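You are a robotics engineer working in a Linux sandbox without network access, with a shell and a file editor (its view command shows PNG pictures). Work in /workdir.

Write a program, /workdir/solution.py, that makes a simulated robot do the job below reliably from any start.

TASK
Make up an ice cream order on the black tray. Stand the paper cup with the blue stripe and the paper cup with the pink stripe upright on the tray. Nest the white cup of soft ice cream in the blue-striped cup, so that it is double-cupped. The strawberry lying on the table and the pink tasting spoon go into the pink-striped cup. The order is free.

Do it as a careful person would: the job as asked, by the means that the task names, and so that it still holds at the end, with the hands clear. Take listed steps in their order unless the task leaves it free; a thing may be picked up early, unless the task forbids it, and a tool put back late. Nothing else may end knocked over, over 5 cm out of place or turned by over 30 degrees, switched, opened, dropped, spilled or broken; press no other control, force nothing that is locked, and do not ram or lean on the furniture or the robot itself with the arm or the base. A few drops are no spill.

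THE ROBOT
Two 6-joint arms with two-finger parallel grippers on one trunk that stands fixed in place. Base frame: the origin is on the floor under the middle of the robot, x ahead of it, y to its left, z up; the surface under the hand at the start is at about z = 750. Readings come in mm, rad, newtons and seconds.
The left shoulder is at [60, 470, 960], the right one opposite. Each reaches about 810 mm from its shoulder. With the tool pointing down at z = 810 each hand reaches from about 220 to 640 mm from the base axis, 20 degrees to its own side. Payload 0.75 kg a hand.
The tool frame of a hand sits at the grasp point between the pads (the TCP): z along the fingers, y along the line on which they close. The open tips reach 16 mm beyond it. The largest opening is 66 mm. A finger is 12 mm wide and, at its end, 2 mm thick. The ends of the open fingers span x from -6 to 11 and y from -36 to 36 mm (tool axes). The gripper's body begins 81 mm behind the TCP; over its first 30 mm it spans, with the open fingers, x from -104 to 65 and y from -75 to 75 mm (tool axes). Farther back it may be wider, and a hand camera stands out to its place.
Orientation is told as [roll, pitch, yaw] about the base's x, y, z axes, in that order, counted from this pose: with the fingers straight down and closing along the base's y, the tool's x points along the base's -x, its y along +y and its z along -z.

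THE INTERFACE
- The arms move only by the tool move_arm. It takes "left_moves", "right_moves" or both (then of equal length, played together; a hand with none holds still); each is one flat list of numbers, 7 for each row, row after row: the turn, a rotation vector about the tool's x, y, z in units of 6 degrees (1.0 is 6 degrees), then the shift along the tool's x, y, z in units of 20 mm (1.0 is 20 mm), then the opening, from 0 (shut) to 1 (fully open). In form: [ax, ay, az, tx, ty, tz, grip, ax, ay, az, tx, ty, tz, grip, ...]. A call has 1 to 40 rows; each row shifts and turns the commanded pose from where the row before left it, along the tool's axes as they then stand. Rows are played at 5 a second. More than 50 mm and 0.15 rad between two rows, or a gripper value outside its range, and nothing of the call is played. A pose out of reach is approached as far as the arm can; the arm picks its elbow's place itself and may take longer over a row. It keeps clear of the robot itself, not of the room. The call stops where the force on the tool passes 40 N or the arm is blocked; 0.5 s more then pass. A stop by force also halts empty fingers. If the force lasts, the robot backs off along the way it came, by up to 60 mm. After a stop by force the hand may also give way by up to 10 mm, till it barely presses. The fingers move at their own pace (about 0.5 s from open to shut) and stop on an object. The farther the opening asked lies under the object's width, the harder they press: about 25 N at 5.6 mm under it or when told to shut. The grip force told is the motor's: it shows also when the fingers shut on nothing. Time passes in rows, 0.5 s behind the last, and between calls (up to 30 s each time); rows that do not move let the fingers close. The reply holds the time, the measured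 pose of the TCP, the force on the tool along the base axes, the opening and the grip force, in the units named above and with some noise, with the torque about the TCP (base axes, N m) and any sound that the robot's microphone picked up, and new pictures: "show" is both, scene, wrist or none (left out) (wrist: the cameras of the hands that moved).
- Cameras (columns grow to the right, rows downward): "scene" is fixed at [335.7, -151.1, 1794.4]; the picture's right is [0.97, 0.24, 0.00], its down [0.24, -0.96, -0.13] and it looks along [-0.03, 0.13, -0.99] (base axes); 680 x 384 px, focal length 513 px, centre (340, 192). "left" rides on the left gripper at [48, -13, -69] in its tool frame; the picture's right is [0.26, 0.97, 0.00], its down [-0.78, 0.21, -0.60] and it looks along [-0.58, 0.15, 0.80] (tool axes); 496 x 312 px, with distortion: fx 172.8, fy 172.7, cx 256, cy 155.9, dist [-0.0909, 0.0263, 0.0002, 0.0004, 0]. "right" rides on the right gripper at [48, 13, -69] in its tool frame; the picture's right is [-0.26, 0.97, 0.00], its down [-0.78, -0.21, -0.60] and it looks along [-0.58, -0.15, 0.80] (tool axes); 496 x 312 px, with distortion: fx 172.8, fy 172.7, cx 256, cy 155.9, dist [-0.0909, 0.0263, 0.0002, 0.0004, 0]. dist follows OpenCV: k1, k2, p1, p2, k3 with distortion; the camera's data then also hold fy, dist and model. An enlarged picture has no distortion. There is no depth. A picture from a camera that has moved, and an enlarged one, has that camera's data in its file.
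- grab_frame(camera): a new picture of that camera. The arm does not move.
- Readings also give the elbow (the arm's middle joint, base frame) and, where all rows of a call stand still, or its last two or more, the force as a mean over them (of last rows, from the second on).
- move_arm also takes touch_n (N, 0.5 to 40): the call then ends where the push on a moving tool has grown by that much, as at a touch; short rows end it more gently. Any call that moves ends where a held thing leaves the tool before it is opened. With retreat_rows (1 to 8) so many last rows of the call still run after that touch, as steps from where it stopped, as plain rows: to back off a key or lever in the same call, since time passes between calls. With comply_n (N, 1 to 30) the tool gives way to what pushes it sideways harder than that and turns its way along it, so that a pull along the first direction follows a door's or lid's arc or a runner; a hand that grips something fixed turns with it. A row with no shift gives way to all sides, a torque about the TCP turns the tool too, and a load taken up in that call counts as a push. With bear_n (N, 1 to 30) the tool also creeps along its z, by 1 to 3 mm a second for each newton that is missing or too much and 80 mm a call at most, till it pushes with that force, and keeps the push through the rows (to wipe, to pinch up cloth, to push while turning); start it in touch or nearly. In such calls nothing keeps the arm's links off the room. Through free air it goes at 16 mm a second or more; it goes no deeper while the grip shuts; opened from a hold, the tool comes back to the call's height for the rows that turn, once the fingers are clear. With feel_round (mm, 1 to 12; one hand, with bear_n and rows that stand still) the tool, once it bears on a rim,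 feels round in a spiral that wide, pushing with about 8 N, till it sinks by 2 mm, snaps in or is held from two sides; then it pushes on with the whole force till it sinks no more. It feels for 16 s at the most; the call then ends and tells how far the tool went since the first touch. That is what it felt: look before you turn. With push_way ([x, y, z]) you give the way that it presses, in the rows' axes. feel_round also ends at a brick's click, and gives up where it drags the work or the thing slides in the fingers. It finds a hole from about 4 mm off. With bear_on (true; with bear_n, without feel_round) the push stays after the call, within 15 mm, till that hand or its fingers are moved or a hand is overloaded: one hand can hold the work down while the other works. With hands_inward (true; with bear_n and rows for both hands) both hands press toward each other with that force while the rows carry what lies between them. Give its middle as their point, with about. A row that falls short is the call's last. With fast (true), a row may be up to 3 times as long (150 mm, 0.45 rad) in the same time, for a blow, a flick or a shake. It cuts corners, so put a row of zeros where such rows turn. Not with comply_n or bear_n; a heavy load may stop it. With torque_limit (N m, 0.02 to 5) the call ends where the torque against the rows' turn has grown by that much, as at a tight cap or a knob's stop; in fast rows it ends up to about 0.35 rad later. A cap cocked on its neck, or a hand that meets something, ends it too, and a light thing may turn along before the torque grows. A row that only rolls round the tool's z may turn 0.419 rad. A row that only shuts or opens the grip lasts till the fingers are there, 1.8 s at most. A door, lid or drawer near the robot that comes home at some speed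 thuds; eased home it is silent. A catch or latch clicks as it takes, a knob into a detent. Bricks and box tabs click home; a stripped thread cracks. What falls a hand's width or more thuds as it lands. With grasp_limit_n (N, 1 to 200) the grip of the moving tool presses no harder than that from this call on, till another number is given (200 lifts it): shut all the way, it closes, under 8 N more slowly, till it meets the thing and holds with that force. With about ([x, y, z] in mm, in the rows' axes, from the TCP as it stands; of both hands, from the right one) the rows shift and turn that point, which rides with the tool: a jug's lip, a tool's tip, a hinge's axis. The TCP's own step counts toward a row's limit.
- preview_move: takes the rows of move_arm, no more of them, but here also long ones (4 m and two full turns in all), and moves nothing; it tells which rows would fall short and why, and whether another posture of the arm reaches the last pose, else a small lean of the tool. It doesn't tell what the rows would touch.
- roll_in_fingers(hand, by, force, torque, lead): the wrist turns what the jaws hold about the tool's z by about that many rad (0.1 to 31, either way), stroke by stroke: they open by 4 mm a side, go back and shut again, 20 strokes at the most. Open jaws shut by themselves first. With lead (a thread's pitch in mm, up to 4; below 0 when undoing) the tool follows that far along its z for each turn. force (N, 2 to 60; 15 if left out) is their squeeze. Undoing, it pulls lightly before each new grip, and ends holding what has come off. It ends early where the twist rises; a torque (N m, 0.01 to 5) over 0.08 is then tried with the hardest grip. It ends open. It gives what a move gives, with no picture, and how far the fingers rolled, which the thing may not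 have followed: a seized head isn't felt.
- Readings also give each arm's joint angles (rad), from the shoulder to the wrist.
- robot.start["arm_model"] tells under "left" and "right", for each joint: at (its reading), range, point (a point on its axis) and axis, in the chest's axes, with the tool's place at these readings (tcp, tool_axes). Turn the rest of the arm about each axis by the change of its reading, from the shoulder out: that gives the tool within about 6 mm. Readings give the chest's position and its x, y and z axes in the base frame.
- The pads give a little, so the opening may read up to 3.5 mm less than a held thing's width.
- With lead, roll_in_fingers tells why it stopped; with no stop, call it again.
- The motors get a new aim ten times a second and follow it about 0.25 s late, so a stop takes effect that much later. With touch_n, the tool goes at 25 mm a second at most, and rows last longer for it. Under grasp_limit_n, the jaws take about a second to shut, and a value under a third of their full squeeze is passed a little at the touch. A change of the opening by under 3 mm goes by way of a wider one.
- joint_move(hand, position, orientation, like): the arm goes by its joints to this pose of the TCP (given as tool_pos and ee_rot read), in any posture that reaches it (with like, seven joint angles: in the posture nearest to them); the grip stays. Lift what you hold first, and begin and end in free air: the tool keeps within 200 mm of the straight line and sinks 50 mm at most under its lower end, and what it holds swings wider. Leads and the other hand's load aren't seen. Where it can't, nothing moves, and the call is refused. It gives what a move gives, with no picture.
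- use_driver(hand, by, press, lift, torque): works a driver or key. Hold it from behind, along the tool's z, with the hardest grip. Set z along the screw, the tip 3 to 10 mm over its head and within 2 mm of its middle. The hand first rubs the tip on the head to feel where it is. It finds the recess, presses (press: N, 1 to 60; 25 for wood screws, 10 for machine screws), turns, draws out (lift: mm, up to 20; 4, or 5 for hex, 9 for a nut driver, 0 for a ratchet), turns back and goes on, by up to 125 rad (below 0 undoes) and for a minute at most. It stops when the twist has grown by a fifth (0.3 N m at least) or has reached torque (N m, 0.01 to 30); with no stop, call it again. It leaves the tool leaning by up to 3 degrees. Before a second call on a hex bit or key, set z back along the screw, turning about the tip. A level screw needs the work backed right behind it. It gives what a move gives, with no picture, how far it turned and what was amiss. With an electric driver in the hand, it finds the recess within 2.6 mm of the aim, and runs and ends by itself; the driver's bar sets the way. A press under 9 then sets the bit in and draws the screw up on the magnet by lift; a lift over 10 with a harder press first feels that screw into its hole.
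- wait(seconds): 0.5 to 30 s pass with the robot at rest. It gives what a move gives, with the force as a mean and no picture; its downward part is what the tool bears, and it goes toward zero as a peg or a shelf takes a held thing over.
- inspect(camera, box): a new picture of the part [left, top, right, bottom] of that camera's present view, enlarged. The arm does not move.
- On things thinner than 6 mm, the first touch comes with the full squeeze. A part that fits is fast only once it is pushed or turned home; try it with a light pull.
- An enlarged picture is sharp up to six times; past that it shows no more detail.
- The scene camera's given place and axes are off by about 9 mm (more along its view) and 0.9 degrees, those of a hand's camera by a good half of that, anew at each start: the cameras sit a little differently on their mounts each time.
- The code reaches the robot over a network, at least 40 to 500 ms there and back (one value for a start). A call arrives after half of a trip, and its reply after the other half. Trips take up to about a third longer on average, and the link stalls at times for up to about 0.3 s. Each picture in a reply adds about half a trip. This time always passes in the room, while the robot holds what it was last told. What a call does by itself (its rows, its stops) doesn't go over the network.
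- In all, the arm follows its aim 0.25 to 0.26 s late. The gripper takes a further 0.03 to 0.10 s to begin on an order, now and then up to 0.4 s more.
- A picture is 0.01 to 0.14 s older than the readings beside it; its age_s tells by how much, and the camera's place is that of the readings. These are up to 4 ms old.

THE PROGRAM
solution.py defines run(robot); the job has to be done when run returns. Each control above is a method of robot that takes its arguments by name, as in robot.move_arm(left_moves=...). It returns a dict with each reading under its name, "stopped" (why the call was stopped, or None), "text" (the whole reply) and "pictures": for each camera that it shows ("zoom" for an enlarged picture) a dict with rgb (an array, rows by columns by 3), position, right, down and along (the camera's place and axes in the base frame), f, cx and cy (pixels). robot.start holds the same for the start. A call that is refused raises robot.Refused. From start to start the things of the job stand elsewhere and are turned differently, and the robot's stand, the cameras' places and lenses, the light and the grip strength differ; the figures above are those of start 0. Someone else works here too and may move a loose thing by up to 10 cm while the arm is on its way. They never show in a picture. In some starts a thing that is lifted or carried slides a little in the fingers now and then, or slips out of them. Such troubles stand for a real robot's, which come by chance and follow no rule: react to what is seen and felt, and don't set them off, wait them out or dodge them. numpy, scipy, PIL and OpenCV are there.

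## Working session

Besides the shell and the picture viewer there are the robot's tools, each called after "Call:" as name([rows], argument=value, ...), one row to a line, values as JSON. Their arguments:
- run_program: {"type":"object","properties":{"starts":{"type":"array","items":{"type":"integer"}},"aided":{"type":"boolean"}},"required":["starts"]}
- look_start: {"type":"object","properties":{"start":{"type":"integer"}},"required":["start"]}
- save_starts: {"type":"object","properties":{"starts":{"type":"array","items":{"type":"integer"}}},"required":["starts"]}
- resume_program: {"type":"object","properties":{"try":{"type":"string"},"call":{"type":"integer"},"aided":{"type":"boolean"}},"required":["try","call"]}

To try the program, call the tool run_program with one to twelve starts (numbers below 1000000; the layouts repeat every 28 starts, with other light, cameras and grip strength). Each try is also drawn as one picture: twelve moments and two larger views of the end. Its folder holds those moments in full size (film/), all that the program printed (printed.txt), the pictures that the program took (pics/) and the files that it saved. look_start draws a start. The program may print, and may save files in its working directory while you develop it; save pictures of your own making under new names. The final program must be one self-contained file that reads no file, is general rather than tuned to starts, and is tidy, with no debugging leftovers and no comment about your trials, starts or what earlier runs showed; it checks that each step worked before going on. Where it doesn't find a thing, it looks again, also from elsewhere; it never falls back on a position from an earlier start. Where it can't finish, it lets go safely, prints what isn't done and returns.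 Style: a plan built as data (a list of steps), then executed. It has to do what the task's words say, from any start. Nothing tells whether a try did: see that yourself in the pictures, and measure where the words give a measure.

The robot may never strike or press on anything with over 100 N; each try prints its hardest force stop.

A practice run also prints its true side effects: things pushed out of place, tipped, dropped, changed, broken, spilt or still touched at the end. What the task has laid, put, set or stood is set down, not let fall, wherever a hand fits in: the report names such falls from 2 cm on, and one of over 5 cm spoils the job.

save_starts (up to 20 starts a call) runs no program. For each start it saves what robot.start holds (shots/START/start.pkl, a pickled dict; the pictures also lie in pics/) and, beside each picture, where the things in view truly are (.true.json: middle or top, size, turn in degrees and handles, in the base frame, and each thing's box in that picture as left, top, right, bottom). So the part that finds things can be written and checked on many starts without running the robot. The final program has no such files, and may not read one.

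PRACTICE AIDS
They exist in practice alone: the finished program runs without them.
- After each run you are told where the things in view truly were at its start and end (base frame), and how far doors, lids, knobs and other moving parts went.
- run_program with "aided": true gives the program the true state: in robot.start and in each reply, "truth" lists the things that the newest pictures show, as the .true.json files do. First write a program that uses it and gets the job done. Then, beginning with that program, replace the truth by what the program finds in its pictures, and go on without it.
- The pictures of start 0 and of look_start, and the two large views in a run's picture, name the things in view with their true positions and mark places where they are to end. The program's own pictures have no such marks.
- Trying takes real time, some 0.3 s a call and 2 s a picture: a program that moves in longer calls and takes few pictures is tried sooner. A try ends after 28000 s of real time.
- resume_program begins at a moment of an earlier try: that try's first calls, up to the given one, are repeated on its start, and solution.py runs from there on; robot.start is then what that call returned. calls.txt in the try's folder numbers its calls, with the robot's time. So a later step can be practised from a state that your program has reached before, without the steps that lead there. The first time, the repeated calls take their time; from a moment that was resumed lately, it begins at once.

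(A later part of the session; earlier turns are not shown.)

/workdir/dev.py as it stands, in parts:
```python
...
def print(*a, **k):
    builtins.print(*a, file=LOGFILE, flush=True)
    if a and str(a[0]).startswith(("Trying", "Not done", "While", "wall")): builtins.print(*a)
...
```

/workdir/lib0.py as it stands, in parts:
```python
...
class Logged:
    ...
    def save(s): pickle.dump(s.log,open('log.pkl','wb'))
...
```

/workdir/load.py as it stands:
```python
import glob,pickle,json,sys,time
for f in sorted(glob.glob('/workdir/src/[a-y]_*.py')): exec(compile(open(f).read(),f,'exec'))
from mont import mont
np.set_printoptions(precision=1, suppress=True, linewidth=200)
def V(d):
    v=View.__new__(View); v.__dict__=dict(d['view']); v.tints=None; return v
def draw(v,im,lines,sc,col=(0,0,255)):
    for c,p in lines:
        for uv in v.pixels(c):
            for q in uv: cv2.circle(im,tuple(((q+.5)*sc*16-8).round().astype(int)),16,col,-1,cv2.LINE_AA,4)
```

Call:
run_program(starts=[1020,1021,1022,1023,1024,1025,1026,1027,1028,1029,1030,1031])

```text
start 1020: the program ran to its end; ended at 318 s after 163 calls; force stops 0; side effects: none; picture: runs/044_start1020/film.png
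truly, at the start (base frame, mm): blue striped paper cup middle [229.0, -146.0, 786.0], turned -52.0 degrees; serving tray middle [472.0, -69.0, 758.0], turned -84.0 degrees; small white ice cream cup middle [393.0, -311.0, 804.0], turned 158.0 degrees; pink striped paper cup middle [311.0, 147.0, 786.0], turned -63.0 degrees; strawberry middle [532.0, 109.0, 765.0], turned -82.0 degrees; tasting spoon middle [265.0, -45.0, 752.0], turned -153.0 degrees; marker pen middle [500.0, -320.0, 759.0], turned -85.0 degrees; data lead plug middle [578.0, -365.0, 753.0], turned -165.0 degrees
truly, at the end (base frame, mm): blue striped paper cup middle [518.0, -89.0, 790.0], turned -152.0 degrees; serving tray middle [473.0, -70.0, 758.0], turned -84.0 degrees; small white ice cream cup middle [518.0, -89.0, 834.0], turned -51.0 degrees; pink striped paper cup middle [390.0, -49.0, 790.0], turned 97.0 degrees; strawberry middle [392.0, -38.0, 775.0], turned -99.0 degrees; tasting spoon middle [391.0, -38.0, 805.0], turned -91.0 degrees; sundae bowl middle [290.0, -670.0, 773.0], turned -90.0 degrees; paper cup middle [505.0, 540.0, 786.0], turned -40.0 degrees; paper cup middle [510.0, 640.0, 786.0], turned -90.0 degrees; marker pen middle [500.0, -320.0, 759.0], turned -85.0 degrees; kitchen scale tare button middle [464.0, -745.0, 769.0], slid to -0.0 (shut 0.0, open 2.0); green striped paper cup middle [615.0, 540.0, 786.0], turned 160.0 degrees; sundae bowl middle [290.0, -805.0, 773.0], turned -90.0 degrees; kitchen scale middle [550.0, -690.0, 759.0], turned -90.0 degrees; data lead plug middle [606.0, -552.0, 753.0], turned -140.0 degrees; data lead plug middle [578.0, -365.0, 753.0], turned -165.0 degrees
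truly, parts that move: kitchen scale tare button slides from 0 (shut) to 2 (open) mm: -0 at the start, -0 to -0 on the way, -0 at the end
Trying again: the spoon didn't end up where it should.

start 1021: the program ran to its end; ended at 336 s after 163 calls; force stops 0; side effects: none; picture: runs/044_start1021/film.png
truly, at the start (base frame, mm): blue striped paper cup middle [246.0, -141.0, 786.0], turned -137.0 degrees; serving tray middle [526.0, -87.0, 758.0], turned 36.0 degrees; small white ice cream cup middle [312.0, -272.0, 804.0], turned -38.0 degrees; pink striped paper cup middle [373.0, 159.0, 786.0], turned -81.0 degrees; strawberry middle [493.0, 235.0, 765.0], turned 159.0 degrees; tasting spoon middle [287.0, 104.0, 752.0], turned 83.0 degrees; marker pen middle [450.0, -320.0, 759.0], turned -85.0 degrees; data lead plug middle [528.0, -365.0, 753.0], turned -165.0 degrees
truly, at the end (base frame, mm): blue striped paper cup middle [549.0, -159.0, 790.0], turned 133.0 degrees; serving tray middle [526.0, -87.0, 758.0], turned 36.0 degrees; small white ice cream cup middle [549.0, -159.0, 833.0], turned 32.0 degrees; pink striped paper cup middle [482.0, -21.0, 790.0], turned 39.0 degrees; strawberry middle [479.0, -17.0, 773.0], turned 3.0 degrees; tasting spoon middle [506.0, -30.0, 811.0], turned -173.0 degrees; paper cup middle [455.0, 540.0, 786.0], turned -40.0 degrees; sundae bowl middle [240.0, -670.0, 773.0], turned -90.0 degrees; paper cup middle [460.0, 640.0, 786.0], turned -90.0 degrees; marker pen middle [450.0, -320.0, 759.0], turned -85.0 degrees; green striped paper cup middle [565.0, 540.0, 786.0], turned 160.0 degrees; kitchen scale tare button middle [414.0, -745.0, 769.0], slid to -0.0 (shut 0.0, open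 2.0); data lead plug middle [556.0, -552.0, 753.0], turned -140.0 degrees; data lead plug middle [528.0, -365.0, 753.0], turned -165.0 degrees; kitchen scale middle [500.0, -690.0, 759.0], turned -90.0 degrees; paper cup middle [570.0, 640.0, 786.0], turned 110.0 degrees
truly, parts that move: kitchen scale tare button slides from 0 (shut) to 2 (open) mm: -0 at the start, -0 to -0 on the way, -0 at the end

start 1022: the program ran to its end; ended at 344 s after 185 calls; force stops 0; side effects: none; picture: runs/044_start1022/film.png
truly, at the start (base frame, mm): blue striped paper cup middle [359.0, 33.0, 786.0], turned 151.0 degrees; serving tray middle [559.0, -21.0, 758.0], turned -76.0 degrees; small white ice cream cup middle [305.0, -209.0, 804.0], turned -140.0 degrees; pink striped paper cup middle [441.0, 214.0, 786.0], turned 99.0 degrees; strawberry middle [660.0, 223.0, 765.0], turned 178.0 degrees; tasting spoon middle [240.0, 46.0, 752.0], turned -163.0 degrees; marker pen middle [500.0, -270.0, 759.0], turned -85.0 degrees; data lead plug middle [578.0, -315.0, 753.0], turned -165.0 degrees
truly, at the end (base frame, mm): blue striped paper cup middle [490.0, -65.0, 790.0], turned 131.0 degrees; serving tray middle [559.0, -21.0, 758.0], turned -76.0 degrees; small white ice cream cup middle [490.0, -65.0, 833.0], turned -55.0 degrees; pink striped paper cup middle [617.0, 14.0, 790.0], turned 48.0 degrees; strawberry middle [609.0, 14.0, 773.0], turned 65.0 degrees; tasting spoon middle [606.0, 9.0, 803.0], turned -15.0 degrees; sundae bowl middle [290.0, -620.0, 773.0], turned -90.0 degrees; paper cup middle [505.0, 590.0, 786.0], turned -40.0 degrees; kitchen scale tare button middle [464.0, -695.0, 769.0], slid to -0.0 (shut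 0.0, open 2.0); sundae bowl middle [290.0, -755.0, 773.0], turned -90.0 degrees; paper cup middle [510.0, 690.0, 786.0], turned -90.0 degrees; kitchen scale middle [550.0, -640.0, 759.0], turned -90.0 degrees; marker pen middle [500.0, -270.0, 759.0], turned -85.0 degrees; green striped paper cup middle [615.0, 590.0, 786.0], turned 160.0 degrees; data lead plug middle [606.0, -502.0, 753.0], turned -140.0 degrees; dial middle [480.0, -820.0, 798.0], turned to 0.0 degrees (shut 0.0, open 355.0)
truly, parts that move: kitchen scale tare button slides from 0 (shut) to 2 (open) mm: -0 at the start, -0 to -0 on the way, -0 at the end; dial turns from 0 (shut) to 355 (open) degrees: 0 at the start, 0 to 0 on the way, 0 at the end
Trying again: the white cup didn't end up where it should.

start 1023: the program ran to its end; ended at 301 s after 163 calls; force stops 0; side effects: none; picture: runs/044_start1023/film.png
truly, at the start (base frame, mm): blue striped paper cup middle [290.0, -203.0, 786.0], turned 135.0 degrees; serving tray middle [615.0, -126.0, 758.0], turned 107.0 degrees; small white ice cream cup middle [440.0, -367.0, 804.0], turned -127.0 degrees; pink striped paper cup middle [497.0, 72.0, 786.0], turned 30.0 degrees; strawberry middle [676.0, 202.0, 765.0], turned 59.0 degrees; tasting spoon middle [302.0, 119.0, 752.0], turned -158.0 degrees; marker pen middle [550.0, -320.0, 759.0], turned -85.0 degrees; data lead plug middle [628.0, -365.0, 753.0], turned -165.0 degrees
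truly, at the end (base frame, mm): blue striped paper cup middle [538.0, -123.0, 790.0], turned -148.0 degrees; serving tray middle [615.0, -126.0, 758.0], turned 107.0 degrees; small white ice cream cup middle [538.0, -123.0, 833.0], turned -177.0 degrees; pink striped paper cup middle [655.0, -144.0, 790.0], turned -3.0 degrees; strawberry middle [647.0, -140.0, 776.0], turned -41.0 degrees; tasting spoon middle [666.0, -137.0, 805.0], turned -108.0 degrees; sundae bowl middle [340.0, -670.0, 773.0], turned -90.0 degrees; paper cup middle [555.0, 540.0, 786.0], turned -40.0 degrees; paper cup middle [560.0, 640.0, 786.0], turned -90.0 degrees; sundae bowl middle [340.0, -805.0, 773.0], turned -90.0 degrees; kitchen scale tare button middle [514.0, -745.0, 769.0], slid to -0.0 (shut 0.0, open 2.0); marker pen middle [550.0, -320.0, 759.0], turned -85.0 degrees
truly, parts that move: kitchen scale tare button slides from 0 (shut) to 2 (open) mm: -0 at the start, -0 to -0 on the way, -0 at the end

start 1024: the program ran to its end; ended at 303 s after 158 calls; force stops 0; side effects: none; picture: runs/044_start1024/film.png
truly, at the start (base frame, mm): blue striped paper cup middle [238.0, -40.0, 786.0], turned -2.0 degrees; serving tray middle [498.0, 0.0, 758.0], turned -84.0 degrees; small white ice cream cup middle [327.0, -262.0, 804.0], turned 100.0 degrees; pink striped paper cup middle [384.0, 194.0, 786.0], turned -103.0 degrees; strawberry middle [677.0, 219.0, 765.0], turned -159.0 degrees; tasting spoon middle [246.0, 86.0, 752.0], turned -174.0 degrees; marker pen middle [500.0, -270.0, 759.0], turned -85.0 degrees; data lead plug middle [578.0, -315.0, 753.0], turned -165.0 degrees
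truly, at the end (base frame, mm): blue striped paper cup middle [436.0, -43.0, 790.0], turned -73.0 degrees; serving tray middle [498.0, 0.0, 758.0], turned -84.0 degrees; small white ice cream cup middle [436.0, -43.0, 832.0], turned 169.0 degrees; pink striped paper cup middle [532.0, 38.0, 790.0], turned 29.0 degrees; strawberry middle [524.0, 44.0, 772.0], turned 34.0 degrees; tasting spoon middle [521.0, 35.0, 803.0], turned -17.0 degrees; sundae bowl middle [290.0, -620.0, 773.0], turned -90.0 degrees; paper cup middle [505.0, 590.0, 786.0], turned -40.0 degrees; kitchen scale tare button middle [464.0, -695.0, 769.0], slid to -0.0 (shut 0.0, open 2.0); sundae bowl middle [290.0, -755.0, 773.0], turned -90.0 degrees; paper cup middle [510.0, 690.0, 786.0], turned -90.0 degrees; kitchen scale middle [550.0, -640.0, 759.0], turned -90.0 degrees; marker pen middle [500.0, -270.0, 759.0], turned -85.0 degrees; green striped paper cup middle [615.0, 590.0, 786.0], turned 160.0 degrees; data lead plug middle [606.0, -502.0, 753.0], turned -140.0 degrees; tasting spoon middle [621.0, 453.0, 752.0], turned -89.0 degrees
truly, parts that move: kitchen scale tare button slides from 0 (shut) to 2 (open) mm: -0 at the start, -0 to -0 on the way, -0 at the end; dial turns from 0 (shut) to 355 (open) degrees: 0 at the start, 0 to 0 on the way, 0 at the end

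start 1025: the program ran to its end; ended at 382 s after 167 calls; force stops 0; side effects: none; picture: runs/044_start1025/film.png
truly, at the start (base frame, mm): blue striped paper cup middle [267.0, -94.0, 786.0], turned 31.0 degrees; serving tray middle [596.0, -36.0, 758.0], turned -99.0 degrees; small white ice cream cup middle [381.0, -78.0, 804.0], turned -139.0 degrees; pink striped paper cup middle [378.0, 265.0, 786.0], turned -86.0 degrees; strawberry middle [577.0, 183.0, 765.0], turned 175.0 degrees; tasting spoon middle [279.0, 30.0, 752.0], turned 29.0 degrees; marker pen middle [500.0, -270.0, 759.0], turned -85.0 degrees
truly, at the end (base frame, mm): blue striped paper cup middle [632.0, -70.0, 790.0], turned -38.0 degrees; serving tray middle [599.0, -35.0, 758.0], turned -99.0 degrees; small white ice cream cup middle [632.0, -70.0, 833.0], turned -86.0 degrees; pink striped paper cup middle [525.0, 1.0, 790.0], turned 114.0 degrees; strawberry middle [519.0, -2.0, 773.0], turned 78.0 degrees; tasting spoon middle [545.0, -4.0, 808.0], turned 110.0 degrees; sundae bowl middle [290.0, -620.0, 773.0], turned -90.0 degrees; sundae bowl middle [290.0, -755.0, 773.0], turned -90.0 degrees; kitchen scale tare button middle [464.0, -695.0, 769.0], slid to -0.0 (shut 0.0, open 2.0); kitchen scale middle [550.0, -640.0, 759.0], turned -90.0 degrees; marker pen middle [500.0, -270.0, 759.0], turned -85.0 degrees; data lead plug middle [606.0, -502.0, 753.0], turned -140.0 degrees; dial middle [480.0, -820.0, 798.0], turned to 0.0 degrees (shut 0.0, open 355.0); tasting spoon middle [621.0, 453.0, 752.0], turned -89.0 degrees
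truly, parts that move: dial turns from 0 (shut) to 355 (open) degrees: 0 at the start, 0 to 0 on the way, 0 at the end; kitchen scale tare button slides from 0 (shut) to 2 (open) mm: -0 at the start, -0 to -0 on the way, -0 at the end

start 1026: the program ran to its end; ended at 389 s after 181 calls; force stops 0; side effects: none; picture: runs/044_start1026/film.png
truly, at the start (base frame, mm): blue striped paper cup middle [262.0, -158.0, 786.0], turned 128.0 degrees; serving tray middle [542.0, -90.0, 758.0], turned 111.0 degrees; small white ice cream cup middle [269.0, -284.0, 804.0], turned -53.0 degrees; pink striped paper cup middle [456.0, 175.0, 786.0], turned -103.0 degrees; strawberry middle [596.0, 146.0, 765.0], turned 152.0 degrees; tasting spoon middle [302.0, -45.0, 752.0], turned -19.0 degrees; marker pen middle [450.0, -320.0, 759.0], turned -85.0 degrees; tasting spoon middle [571.0, 403.0, 752.0], turned -89.0 degrees; data lead plug middle [528.0, -365.0, 753.0], turned -165.0 degrees
truly, at the end (base frame, mm): blue striped paper cup middle [460.0, -91.0, 790.0], turned 18.0 degrees; serving tray middle [542.0, -90.0, 758.0], turned 111.0 degrees; small white ice cream cup middle [460.0, -91.0, 832.0], turned 28.0 degrees; pink striped paper cup middle [587.0, -107.0, 790.0], turned -140.0 degrees; strawberry middle [587.0, -103.0, 776.0], turned -169.0 degrees; tasting spoon middle [589.0, -127.0, 808.0], turned 53.0 degrees; paper cup middle [455.0, 540.0, 786.0], turned -40.0 degrees; sundae bowl middle [240.0, -670.0, 773.0], turned -90.0 degrees; paper cup middle [460.0, 640.0, 786.0], turned -90.0 degrees; marker pen middle [450.0, -320.0, 759.0], turned -85.0 degrees; green striped paper cup middle [565.0, 540.0,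 786.0], turned 160.0 degrees; kitchen scale tare button middle [414.0, -745.0, 769.0], slid to -0.0 (shut 0.0, open 2.0); data lead plug middle [556.0, -552.0, 753.0], turned -140.0 degrees; data lead plug middle [528.0, -365.0, 753.0], turned -165.0 degrees; kitchen scale middle [500.0, -690.0, 759.0], turned -90.0 degrees; paper cup middle [570.0, 640.0, 786.0], turned 110.0 degrees
truly, parts that move: kitchen scale tare button slides from 0 (shut) to 2 (open) mm: -0 at the start, -0 to -0 on the way, -0 at the end

start 1027: the program ran to its end; ended at 287 s after 151 calls; force stops 0; side effects: none; picture: runs/044_start1027/film.png
truly, at the start (base frame, mm): blue striped paper cup middle [271.0, -243.0, 786.0], turned -57.0 degrees; serving tray middle [516.0, -155.0, 758.0], turned -180.0 degrees; small white ice cream cup middle [328.0, -355.0, 804.0], turned 173.0 degrees; pink striped paper cup middle [441.0, 95.0, 786.0], turned -112.0 degrees; strawberry middle [653.0, -137.0, 765.0], turned -127.0 degrees; tasting spoon middle [294.0, -45.0, 752.0], turned 71.0 degrees; marker pen middle [500.0, -470.0, 759.0], turned -85.0 degrees; tasting spoon middle [621.0, 253.0, 752.0], turned -89.0 degrees
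truly, at the end (base frame, mm): blue striped paper cup middle [510.0, -235.0, 790.0], turned 85.0 degrees; serving tray middle [516.0, -155.0, 758.0], turned -180.0 degrees; small white ice cream cup middle [510.0, -235.0, 833.0], turned 122.0 degrees; pink striped paper cup middle [516.0, -80.0, 790.0], turned -124.0 degrees; strawberry middle [514.0, -74.0, 772.0], turned -152.0 degrees; tasting spoon middle [526.0, -57.0, 810.0], turned -134.0 degrees; paper cup middle [510.0, 490.0, 786.0], turned -90.0 degrees; paper cup middle [505.0, 390.0, 786.0], turned -40.0 degrees; marker pen middle [500.0, -470.0, 759.0], turned -85.0 degrees; data lead plug middle [578.0, -515.0, 753.0], turned -165.0 degrees; paper cup middle [620.0, 490.0, 786.0], turned 110.0 degrees; sundae bowl middle [290.0, -820.0, 773.0], turned -90.0 degrees; green striped paper cup middle [615.0, 390.0, 786.0], turned 160.0 degrees

start 1028: the program ran to its end; ended at 305 s after 175 calls; force stops 0; side effects: none; picture: runs/044_start1028/film.png
truly, at the start (base frame, mm): blue striped paper cup middle [240.0, -22.0, 786.0], turned 58.0 degrees; serving tray middle [588.0, -58.0, 758.0], turned -61.0 degrees; small white ice cream cup middle [290.0, -248.0, 804.0], turned -37.0 degrees; pink striped paper cup middle [378.0, 73.0, 786.0], turned -1.0 degrees; strawberry middle [579.0, 207.0, 765.0], turned -76.0 degrees; tasting spoon middle [259.0, 127.0, 752.0], turned -55.0 degrees; marker pen middle [500.0, -270.0, 759.0], turned -85.0 degrees; data lead plug middle [578.0, -315.0, 753.0], turned -165.0 degrees
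truly, at the end (base frame, mm): blue striped paper cup middle [509.0, -69.0, 790.0], turned -53.0 degrees; serving tray middle [588.0, -58.0, 758.0], turned -61.0 degrees; small white ice cream cup middle [509.0, -69.0, 833.0], turned 43.0 degrees; pink striped paper cup middle [629.0, -65.0, 790.0], turned -62.0 degrees; strawberry middle [640.0, -67.0, 798.0], turned -171.0 degrees; tasting spoon middle [615.0, -61.0, 803.0], turned -29.0 degrees; sundae bowl middle [290.0, -620.0, 773.0], turned -90.0 degrees; paper cup middle [505.0, 590.0, 786.0], turned -40.0 degrees; sundae bowl middle [290.0, -755.0, 773.0], turned -90.0 degrees; kitchen scale tare button middle [464.0, -695.0, 769.0], slid to -0.0 (shut 0.0, open 2.0); paper cup middle [510.0, 690.0, 786.0], turned -90.0 degrees; kitchen scale middle [550.0, -640.0, 759.0], turned -90.0 degrees; marker pen middle [500.0, -270.0, 759.0], turned -85.0 degrees; green striped paper cup middle [615.0, 590.0, 786.0], turned 160.0 degrees; data lead plug middle [606.0, -502.0, 753.0], turned -140.0 degrees
truly, parts that move: kitchen scale tare button slides from 0 (shut) to 2 (open) mm: -0 at the start, -0 to -0 on the way, -0 at the end; dial turns from 0 (shut) to 355 (open) degrees: 0 at the start, 0 to 0 on the way, 0 at the end

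start 1029: the program ran to its end; ended at 325 s after 168 calls; force stops 0; side effects: none; picture: runs/044_start1029/film.png
truly, at the start (base frame, mm): blue striped paper cup middle [267.0, -168.0, 786.0], turned -24.0 degrees; serving tray middle [473.0, 42.0, 758.0], turned -1.0 degrees; small white ice cream cup middle [304.0, -275.0, 804.0], turned 123.0 degrees; pink striped paper cup middle [328.0, 184.0, 786.0], turned -155.0 degrees; strawberry middle [582.0, 252.0, 765.0], turned 56.0 degrees; tasting spoon middle [349.0, -69.0, 752.0], turned 92.0 degrees; marker pen middle [500.0, -270.0, 759.0], turned -85.0 degrees; data lead plug middle [578.0, -315.0, 753.0], turned -165.0 degrees
truly, at the end (base frame, mm): blue striped paper cup middle [476.0, -27.0, 790.0], turned -159.0 degrees; serving tray middle [474.0, 43.0, 758.0], turned -1.0 degrees; small white ice cream cup middle [476.0, -27.0, 833.0], turned -147.0 degrees; pink striped paper cup middle [471.0, 118.0, 790.0], turned -42.0 degrees; strawberry middle [473.0, 120.0, 773.0], turned -162.0 degrees; tasting spoon middle [463.0, 100.0, 809.0], turned 134.0 degrees; sundae bowl middle [290.0, -620.0, 773.0], turned -90.0 degrees; paper cup middle [505.0, 590.0, 786.0], turned -40.0 degrees; kitchen scale tare button middle [464.0, -695.0, 769.0], slid to -0.0 (shut 0.0, open 2.0); sundae bowl middle [290.0, -755.0, 773.0], turned -90.0 degrees; kitchen scale middle [550.0, -640.0, 759.0], turned -90.0 degrees; green striped paper cup middle [615.0, 590.0, 786.0], turned 160.0 degrees; marker pen middle [500.0, -270.0, 759.0], turned -85.0 degrees; data lead plug middle [606.0, -502.0, 753.0], turned -140.0 degrees; tasting spoon middle [621.0, 453.0, 752.0], turned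 -89.0 degrees; dial middle [480.0, -820.0, 798.0], turned to 0.0 degrees (shut 0.0, open 355.0)
truly, parts that move: kitchen scale tare button slides from 0 (shut) to 2 (open) mm: -0 at the start, -0 to -0 on the way, -0 at the end; dial turns from 0 (shut) to 355 (open) degrees: 0 at the start, 0 to 0 on the way, 0 at the end

start 1030: the program ran to its end; ended at 315 s after 149 calls; force stops 0; side effects: none; picture: runs/044_start1030/film.png
truly, at the start (base frame, mm): blue striped paper cup middle [418.0, 136.0, 786.0], turned -98.0 degrees; serving tray middle [613.0, 86.0, 758.0], turned -96.0 degrees; small white ice cream cup middle [419.0, -88.0, 804.0], turned 8.0 degrees; pink striped paper cup middle [402.0, 335.0, 786.0], turned 43.0 degrees; strawberry middle [685.0, 242.0, 765.0], turned 110.0 degrees; tasting spoon middle [271.0, 47.0, 752.0], turned 92.0 degrees; marker pen middle [500.0, -170.0, 759.0], turned -85.0 degrees
truly, at the end (base frame, mm): blue striped paper cup middle [537.0, 96.0, 790.0], turned -135.0 degrees; serving tray middle [613.0, 86.0, 758.0], turned -96.0 degrees; small white ice cream cup middle [537.0, 96.0, 834.0], turned 21.0 degrees; pink striped paper cup middle [651.0, 114.0, 790.0], turned 151.0 degrees; strawberry middle [649.0, 110.0, 778.0], turned 131.0 degrees; tasting spoon middle [674.0, 107.0, 810.0], turned 124.0 degrees; sundae bowl middle [290.0, -520.0, 773.0], turned -90.0 degrees; sundae bowl middle [290.0, -655.0, 773.0], turned -90.0 degrees; kitchen scale tare button middle [464.0, -595.0, 769.0], slid to -0.0 (shut 0.0, open 2.0); dial middle [480.0, -720.0, 798.0], turned to 0.0 degrees (shut 0.0, open 355.0); kitchen scale middle [550.0, -540.0, 759.0], turned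 -90.0 degrees; paper cup middle [505.0, 690.0, 786.0], turned -40.0 degrees; kitchen timer middle [480.0, -720.0, 767.0], turned -90.0 degrees; measuring jug middle [320.0, -860.0, 822.0], turned -70.0 degrees; data lead plug middle [606.0, -402.0, 753.0], turned -140.0 degrees; lid middle [620.0, -720.0, 829.0], turned -90.0 degrees
truly, parts that move: kitchen scale tare button slides from 0 (shut) to 2 (open) mm: -0 at the start, -0 to -0 on the way, -0 at the end; dial turns from 0 (shut) to 355 (open) degrees: 0 at the start, 0 to 0 on the way, 0 at the end

start 1031: the program ran to its end; ended at 293 s after 152 calls; force stops 0; side effects: none; picture: runs/044_start1031/film.png
truly, at the start (base frame, mm): blue striped paper cup middle [326.0, 74.0, 786.0], turned -160.0 degrees; serving tray middle [650.0, 130.0, 758.0], turned 172.0 degrees; small white ice cream cup middle [352.0, -144.0, 804.0], turned 15.0 degrees; pink striped paper cup middle [478.0, 300.0, 786.0], turned 35.0 degrees; strawberry middle [617.0, 401.0, 765.0], turned 122.0 degrees; tasting spoon middle [261.0, 256.0, 752.0], turned 82.0 degrees; marker pen middle [550.0, -120.0, 759.0], turned -85.0 degrees; data lead plug middle [628.0, -165.0, 753.0], turned -165.0 degrees
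truly, at the end (base frame, mm): blue striped paper cup middle [658.0, 203.0, 790.0], turned 147.0 degrees; serving tray middle [651.0, 129.0, 758.0], turned 172.0 degrees; small white ice cream cup middle [658.0, 203.0, 833.0], turned 58.0 degrees; pink striped paper cup middle [622.0, 100.0, 790.0], turned -80.0 degrees; strawberry middle [620.0, 103.0, 773.0], turned -15.0 degrees; tasting spoon middle [634.0, 81.0, 810.0], turned 65.0 degrees; sundae bowl middle [340.0, -470.0, 773.0], turned -90.0 degrees; sundae bowl middle [340.0, -605.0, 773.0], turned -90.0 degrees; kitchen scale tare button middle [514.0, -545.0, 769.0], slid to -0.0 (shut 0.0, open 2.0); dial middle [530.0, -670.0, 798.0], turned to 0.0 degrees (shut 0.0, open 355.0); measuring jug middle [370.0, -810.0, 822.0], turned -70.0 degrees; kitchen timer middle [530.0, -670.0, 767.0], turned -90.0 degrees; kitchen scale middle [600.0, -490.0, 759.0], turned -90.0 degrees; paper cup middle [555.0, 740.0, 786.0], turned -40.0 degrees; lid middle [670.0, -670.0, 829.0], turned -90.0 degrees
truly, parts that move: kitchen scale tare button slides from 0 (shut) to 2 (open) mm: -0 at the start, -0 to -0 on the way, -0 at the end; dial turns from 0 (shut) to 355 (open) degrees: 0 at the start, 0 to 0 on the way, 0 at the end
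```

```bash
cd /workdir && ls runs/044_start1020 runs/044_start1020/film && cat > sheet.py <<'E'
import sys,glob
from PIL import Image, ImageDraw
pat,out=sys.argv[1:3]
ims=[]
for d in sorted(glob.glob(pat)):
    im=Image.open(d+'/film.png').convert('RGB')
    ims.append((d,im))
print(ims[0][1].size)
E
python3 sheet.py 'runs/044_*' x; cat sm.sh; cat runs/044_start1022/printed.txt runs/044_start1020/printed.txt
```

```text
runs/044_start1020:
calls.txt
film
film.png
pics
printed.txt
solution.py

runs/044_start1020/film:
00_0s.png
01_26s.png
02_44s.png
03_61s.png
04_90s.png
05_106s.png
06_134s.png
07_158s.png
08_199s.png
09_236s.png
10_270s.png
11_318s.png
(1280, 1000)
#!/bin/bash
# short digest of a run's log
for r in "$@"; do echo "=== $r"; grep -v "look at tcp.*corr [^|]*$\|scene, offset\|tray: found\|in place .*True\|cup: found\|spoon: found\|strawberry: found" $(ls runs/$r*/log.txt 2>/dev/null || ls runs/$r*/printed.txt) | cut -c1-${W:-175} | sed 's/; the commanded pose is now.*//; s/move_arm stopped in //'; done
Trying again: the white cup didn't end up where it should.
Trying again: the spoon didn't end up where it should.
```

View /workdir/runs/044_start1028/film.png

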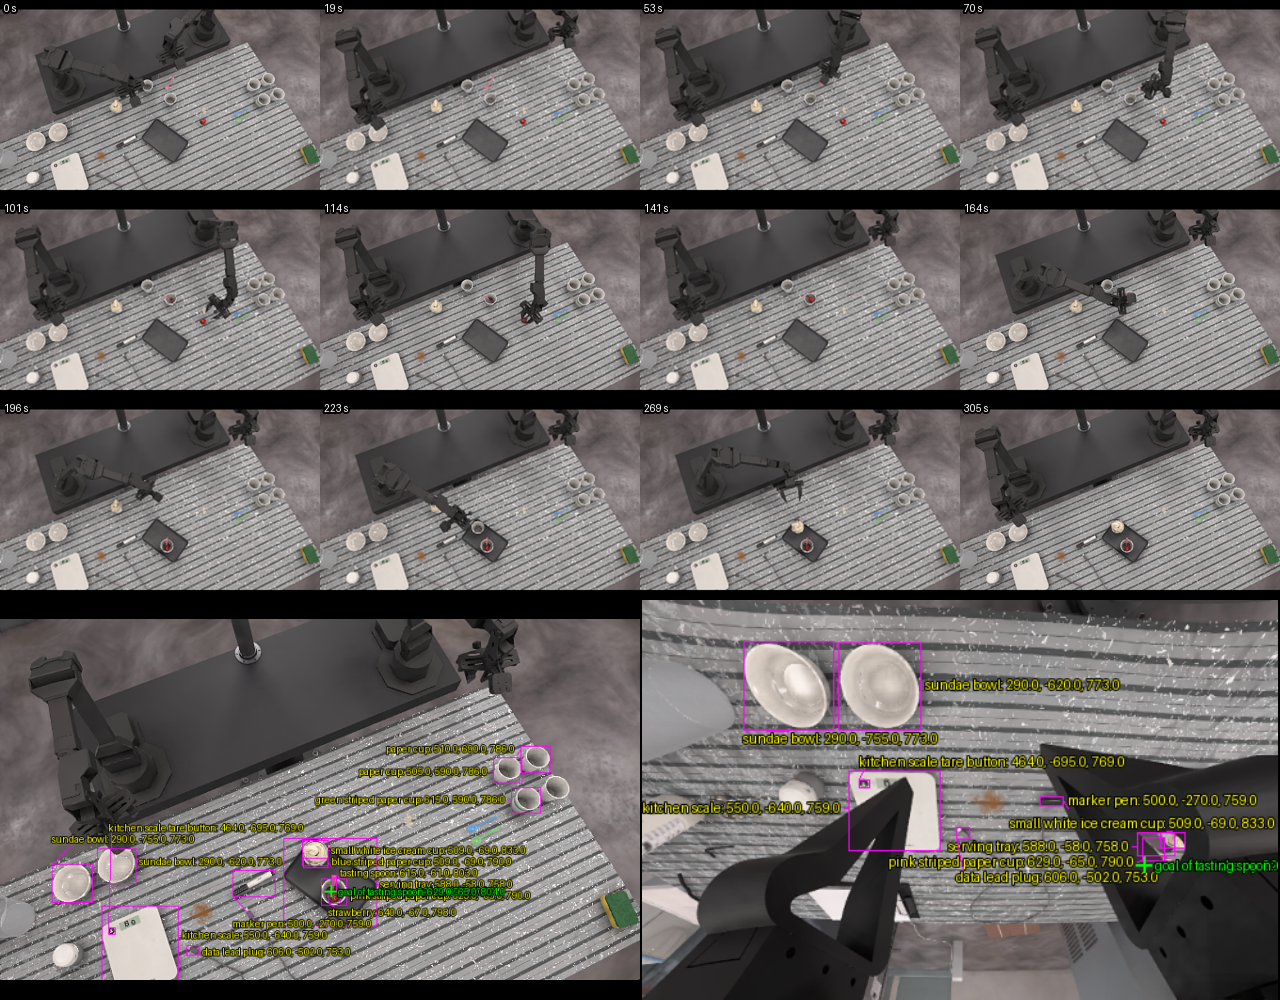

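```bash
cd /workdir && ls runs/044_start1020/pics | grep png | tr '\n' ' '; echo; ls runs/044_start1022/pics | grep png | tr '\n' ' '; echo; cut -c1-110 runs/044_start1020/calls.txt | sed -n 1,60p
```

```text
000_left.png 000_right.png 000_scene.png 003_scene.png 004_zoom.png 007_left.png 009_left.png 013_right.png 019_right.png 021_right.png 035_scene.png 038_right.png 041_right.png 044_right.png 047_right.png 057_scene.png 058_zoom.png 061_left.png 063_left.png 064_zoom.png 068_right.png 075_left.png 077_left.png 083_scene.png 086_left.png 088_left.png 097_left.png 102_left.png 105_left.png 110_left.png 111_scene.png 113_left.png 114_scene.png 120_left.png 126_right.png 129_right.png 134_right.png 135_scene.png 137_right.png 138_scene.png 146_right.png 151_right.png 153_right.png 159_right.png 160_scene.png 162_right.png 166_right.png 167_right.png 174_right.png 177_right.png 180_scene.png 182_left.png 185_right.png 188_right.png 190_right.png 191_zoom.png 
000_left.png 000_right.png 000_scene.png 003_scene.png 004_zoom.png 007_left.png 009_left.png 012_left.png 016_right.png 022_right.png 024_right.png 030_right.png 031_scene.png 033_right.png 034_scene.png 042_right.png 048_right.png 050_right.png 056_right.png 057_scene.png 060_right.png 065_right.png 068_right.png 069_right.png 072_right.png 075_right.png 076_right.png 088_right.png 092_right.png 096_scene.png 097_zoom.png 099_left.png 102_left.png 106_right.png 108_right.png 115_left.png 117_left.png 127_scene.png 129_left.png 133_left.png 135_left.png 137_left.png 144_left.png 149_left.png 151_left.png 153_left.png 156_left.png 162_scene.png 164_left.png 166_left.png 176_left.png 181_left.png 183_left.png 188_left.png 189_scene.png 191_left.png 192_scene.png 200_left.png 204_scene.png 206_left.png 208_left.png 209_zoom.png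 213_right.png 215_right.png 
1 1.9 s joint_move
2 3.5 s joint_move
3 3.6 s grab_frame
4 5.7 s inspect
5 9.4 s move_arm
6 10.2 s move_arm
7 13.1 s move_arm
8 13.9 s move_arm
9 19.4 s move_arm
10 22.9 s move_arm
11 23.8 s move_arm
12 25.8 s move_arm
13 27.6 s move_arm
14 32.2 s move_arm
15 33.0 s move_arm
16 34.9 s move_arm
17 35.7 s move_arm
18 37.4 s move_arm
19 38.2 s move_arm
20 39.2 s move_arm
21 40.2 s move_arm
22 41.8 s move_arm
23 43.6 s move_arm
24 45.4 s move_arm
25 46.8 s move_arm
26 47.6 s joint_move
27 48.8 s move_arm
28 48.9 s grab_frame
29 54.8 s move_arm
30 55.6 s move_arm
31 61.4 s move_arm
32 62.2 s move_arm
33 67.1 s move_arm
34 67.9 s move_arm
35 72.7 s move_arm
36 73.5 s move_arm
37 76.1 s move_arm
38 76.9 s move_arm
39 77.7 s move_arm
40 79.5 s move_arm
41 80.9 s move_arm
42 82.2 s move_arm
43 89.8 s move_arm
44 89.9 s grab_frame
45 92.0 s inspect
46 95.7 s move_arm
47 96.5 s move_arm
48 99.3 s move_arm
49 100.1 s move_arm
50 100.4 s inspect
51 105.5 s move_arm
52 109.1 s move_arm
53 109.9 s move_arm
54 114.5 s move_arm
55 115.3 s move_arm
56 117.1 s move_arm
57 123.6 s move_arm
58 124.5 s move_arm
59 126.3 s move_arm
60 127.2 s move_arm
```

```bash
cd /workdir && cut -c1-110 runs/044_start1022/calls.txt | sed -n 140,190p; cat show.py | head -30
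```

```text
140 260.2 s move_arm
141 261.1 s move_arm
142 261.9 s move_arm
143 262.7 s move_arm
144 263.5 s move_arm
145 265.3 s move_arm
146 267.1 s move_arm
147 268.7 s move_arm
148 269.5 s move_arm
149 270.5 s move_arm
150 272.7 s move_arm
151 274.9 s move_arm
152 275.7 s move_arm
153 278.0 s move_arm
154 278.8 s move_arm
155 280.6 s move_arm
156 281.5 s move_arm
157 284.7 s move_arm
158 286.1 s move_arm
159 286.2 s grab_frame
160 286.4 s grab_frame
161 291.8 s move_arm
162 291.9 s grab_frame
163 292.1 s grab_frame
164 293.4 s move_arm
165 294.2 s move_arm
166 295.6 s move_arm
167 296.6 s move_arm
168 298.4 s move_arm
169 300.1 s move_arm
170 302.2 s move_arm
171 303.0 s move_arm
172 311.9 s move_arm
173 312.6 s move_arm
174 312.7 s grab_frame
175 318.5 s move_arm
176 319.3 s move_arm
177 323.8 s move_arm
178 324.8 s move_arm
179 325.1 s inspect
180 330.8 s move_arm
181 334.4 s move_arm
182 335.2 s move_arm
183 337.8 s move_arm
184 338.6 s move_arm
185 343.7 s move_arm
from load import *
run=sys.argv[1]; D=pickle.load(open(glob.glob(f'runs/{run}*/views.pkl')[0],'rb'))
sc=float(sys.argv[2]); cols=int(sys.argv[3])
ims=[cv2.cvtColor(np.where(D[int(k)]['view']['usable'][...,None]>0,D[int(k)]['view']['rgb'],D[int(k)]['view']['rgb']//2+np.uint8([0,0,60])),cv2.COLOR_RGB2BGR) for k in sys.argv[4:]]
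mont(ims,cols,'t.png',sc,[D[int(k)]['name'] for k in sys.argv[4:]])
```

```bash
cd /workdir && cat > tiles.py <<'E'
import sys
from PIL import Image, ImageDraw
out,cols=sys.argv[1],int(sys.argv[2])
fs=sys.argv[3:]
W,H=496,312
sheet=Image.new('RGB',(W*cols,H*((len(fs)+cols-1)//cols)))
for k,f in enumerate(fs):
    im=Image.open(f).convert('RGB'); im.thumbnail((W,H))
    ImageDraw.Draw(im).text((3,3),f.split('runs/')[-1].replace('/pics',''),fill=(255,255,0))
    sheet.paste(im,(k%cols*W,k//cols*H))
sheet.save(out)
E
A=runs/044_start1020/pics; B=runs/044_start1022/pics
python3 tiles.py chk1.png 3 $A/021_right.png $A/038_right.png $A/041_right.png $A/044_right.png $A/047_right.png $A/064_zoom.png $B/192_scene.png $B/200_left.png $B/206_left.png $B/208_left.png $B/209_zoom.png $B/215_right.png
```

```text
(no output)
```

View /workdir/chk1.png

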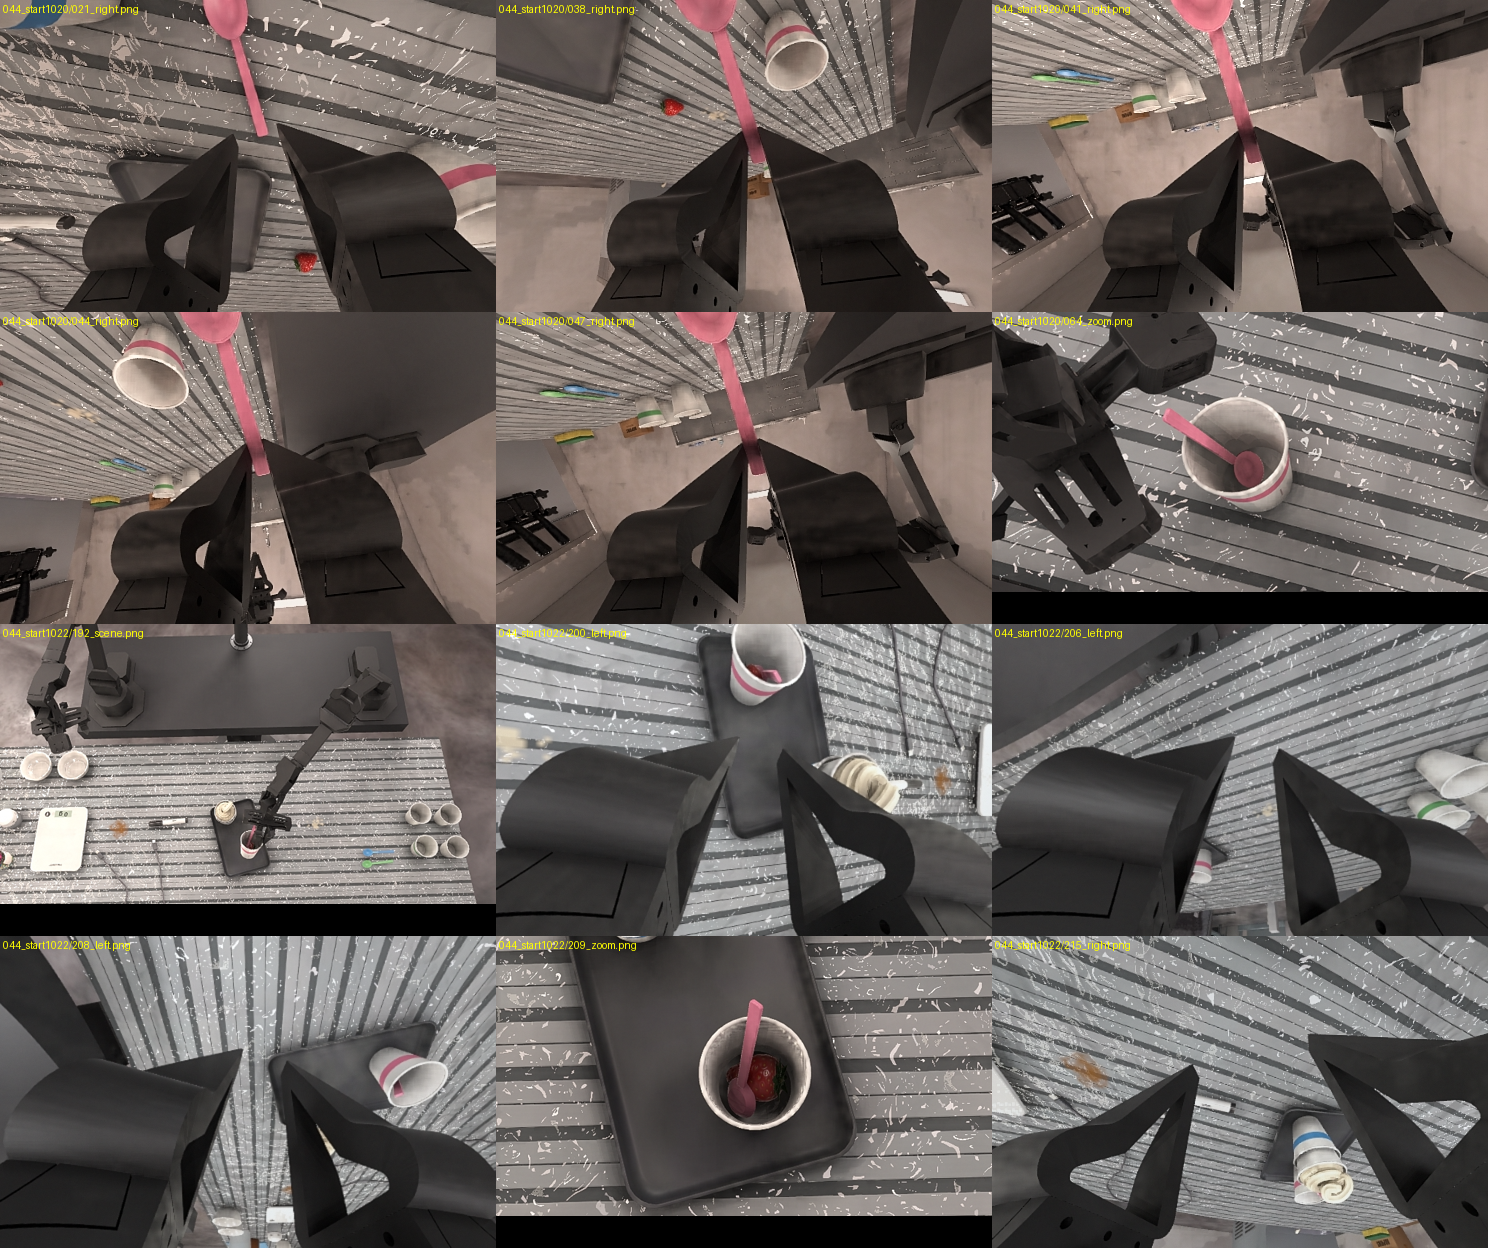

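```bash
cd /workdir && B=runs/044_start1022/pics
python3 tiles.py chk2.png 3 $B/060_right.png $B/065_right.png $B/068_right.png $B/069_right.png $B/072_right.png $B/075_right.png $B/076_right.png $B/088_right.png $B/092_right.png $B/096_scene.png $B/106_right.png $B/108_right.png
```

```text
(no output)
```

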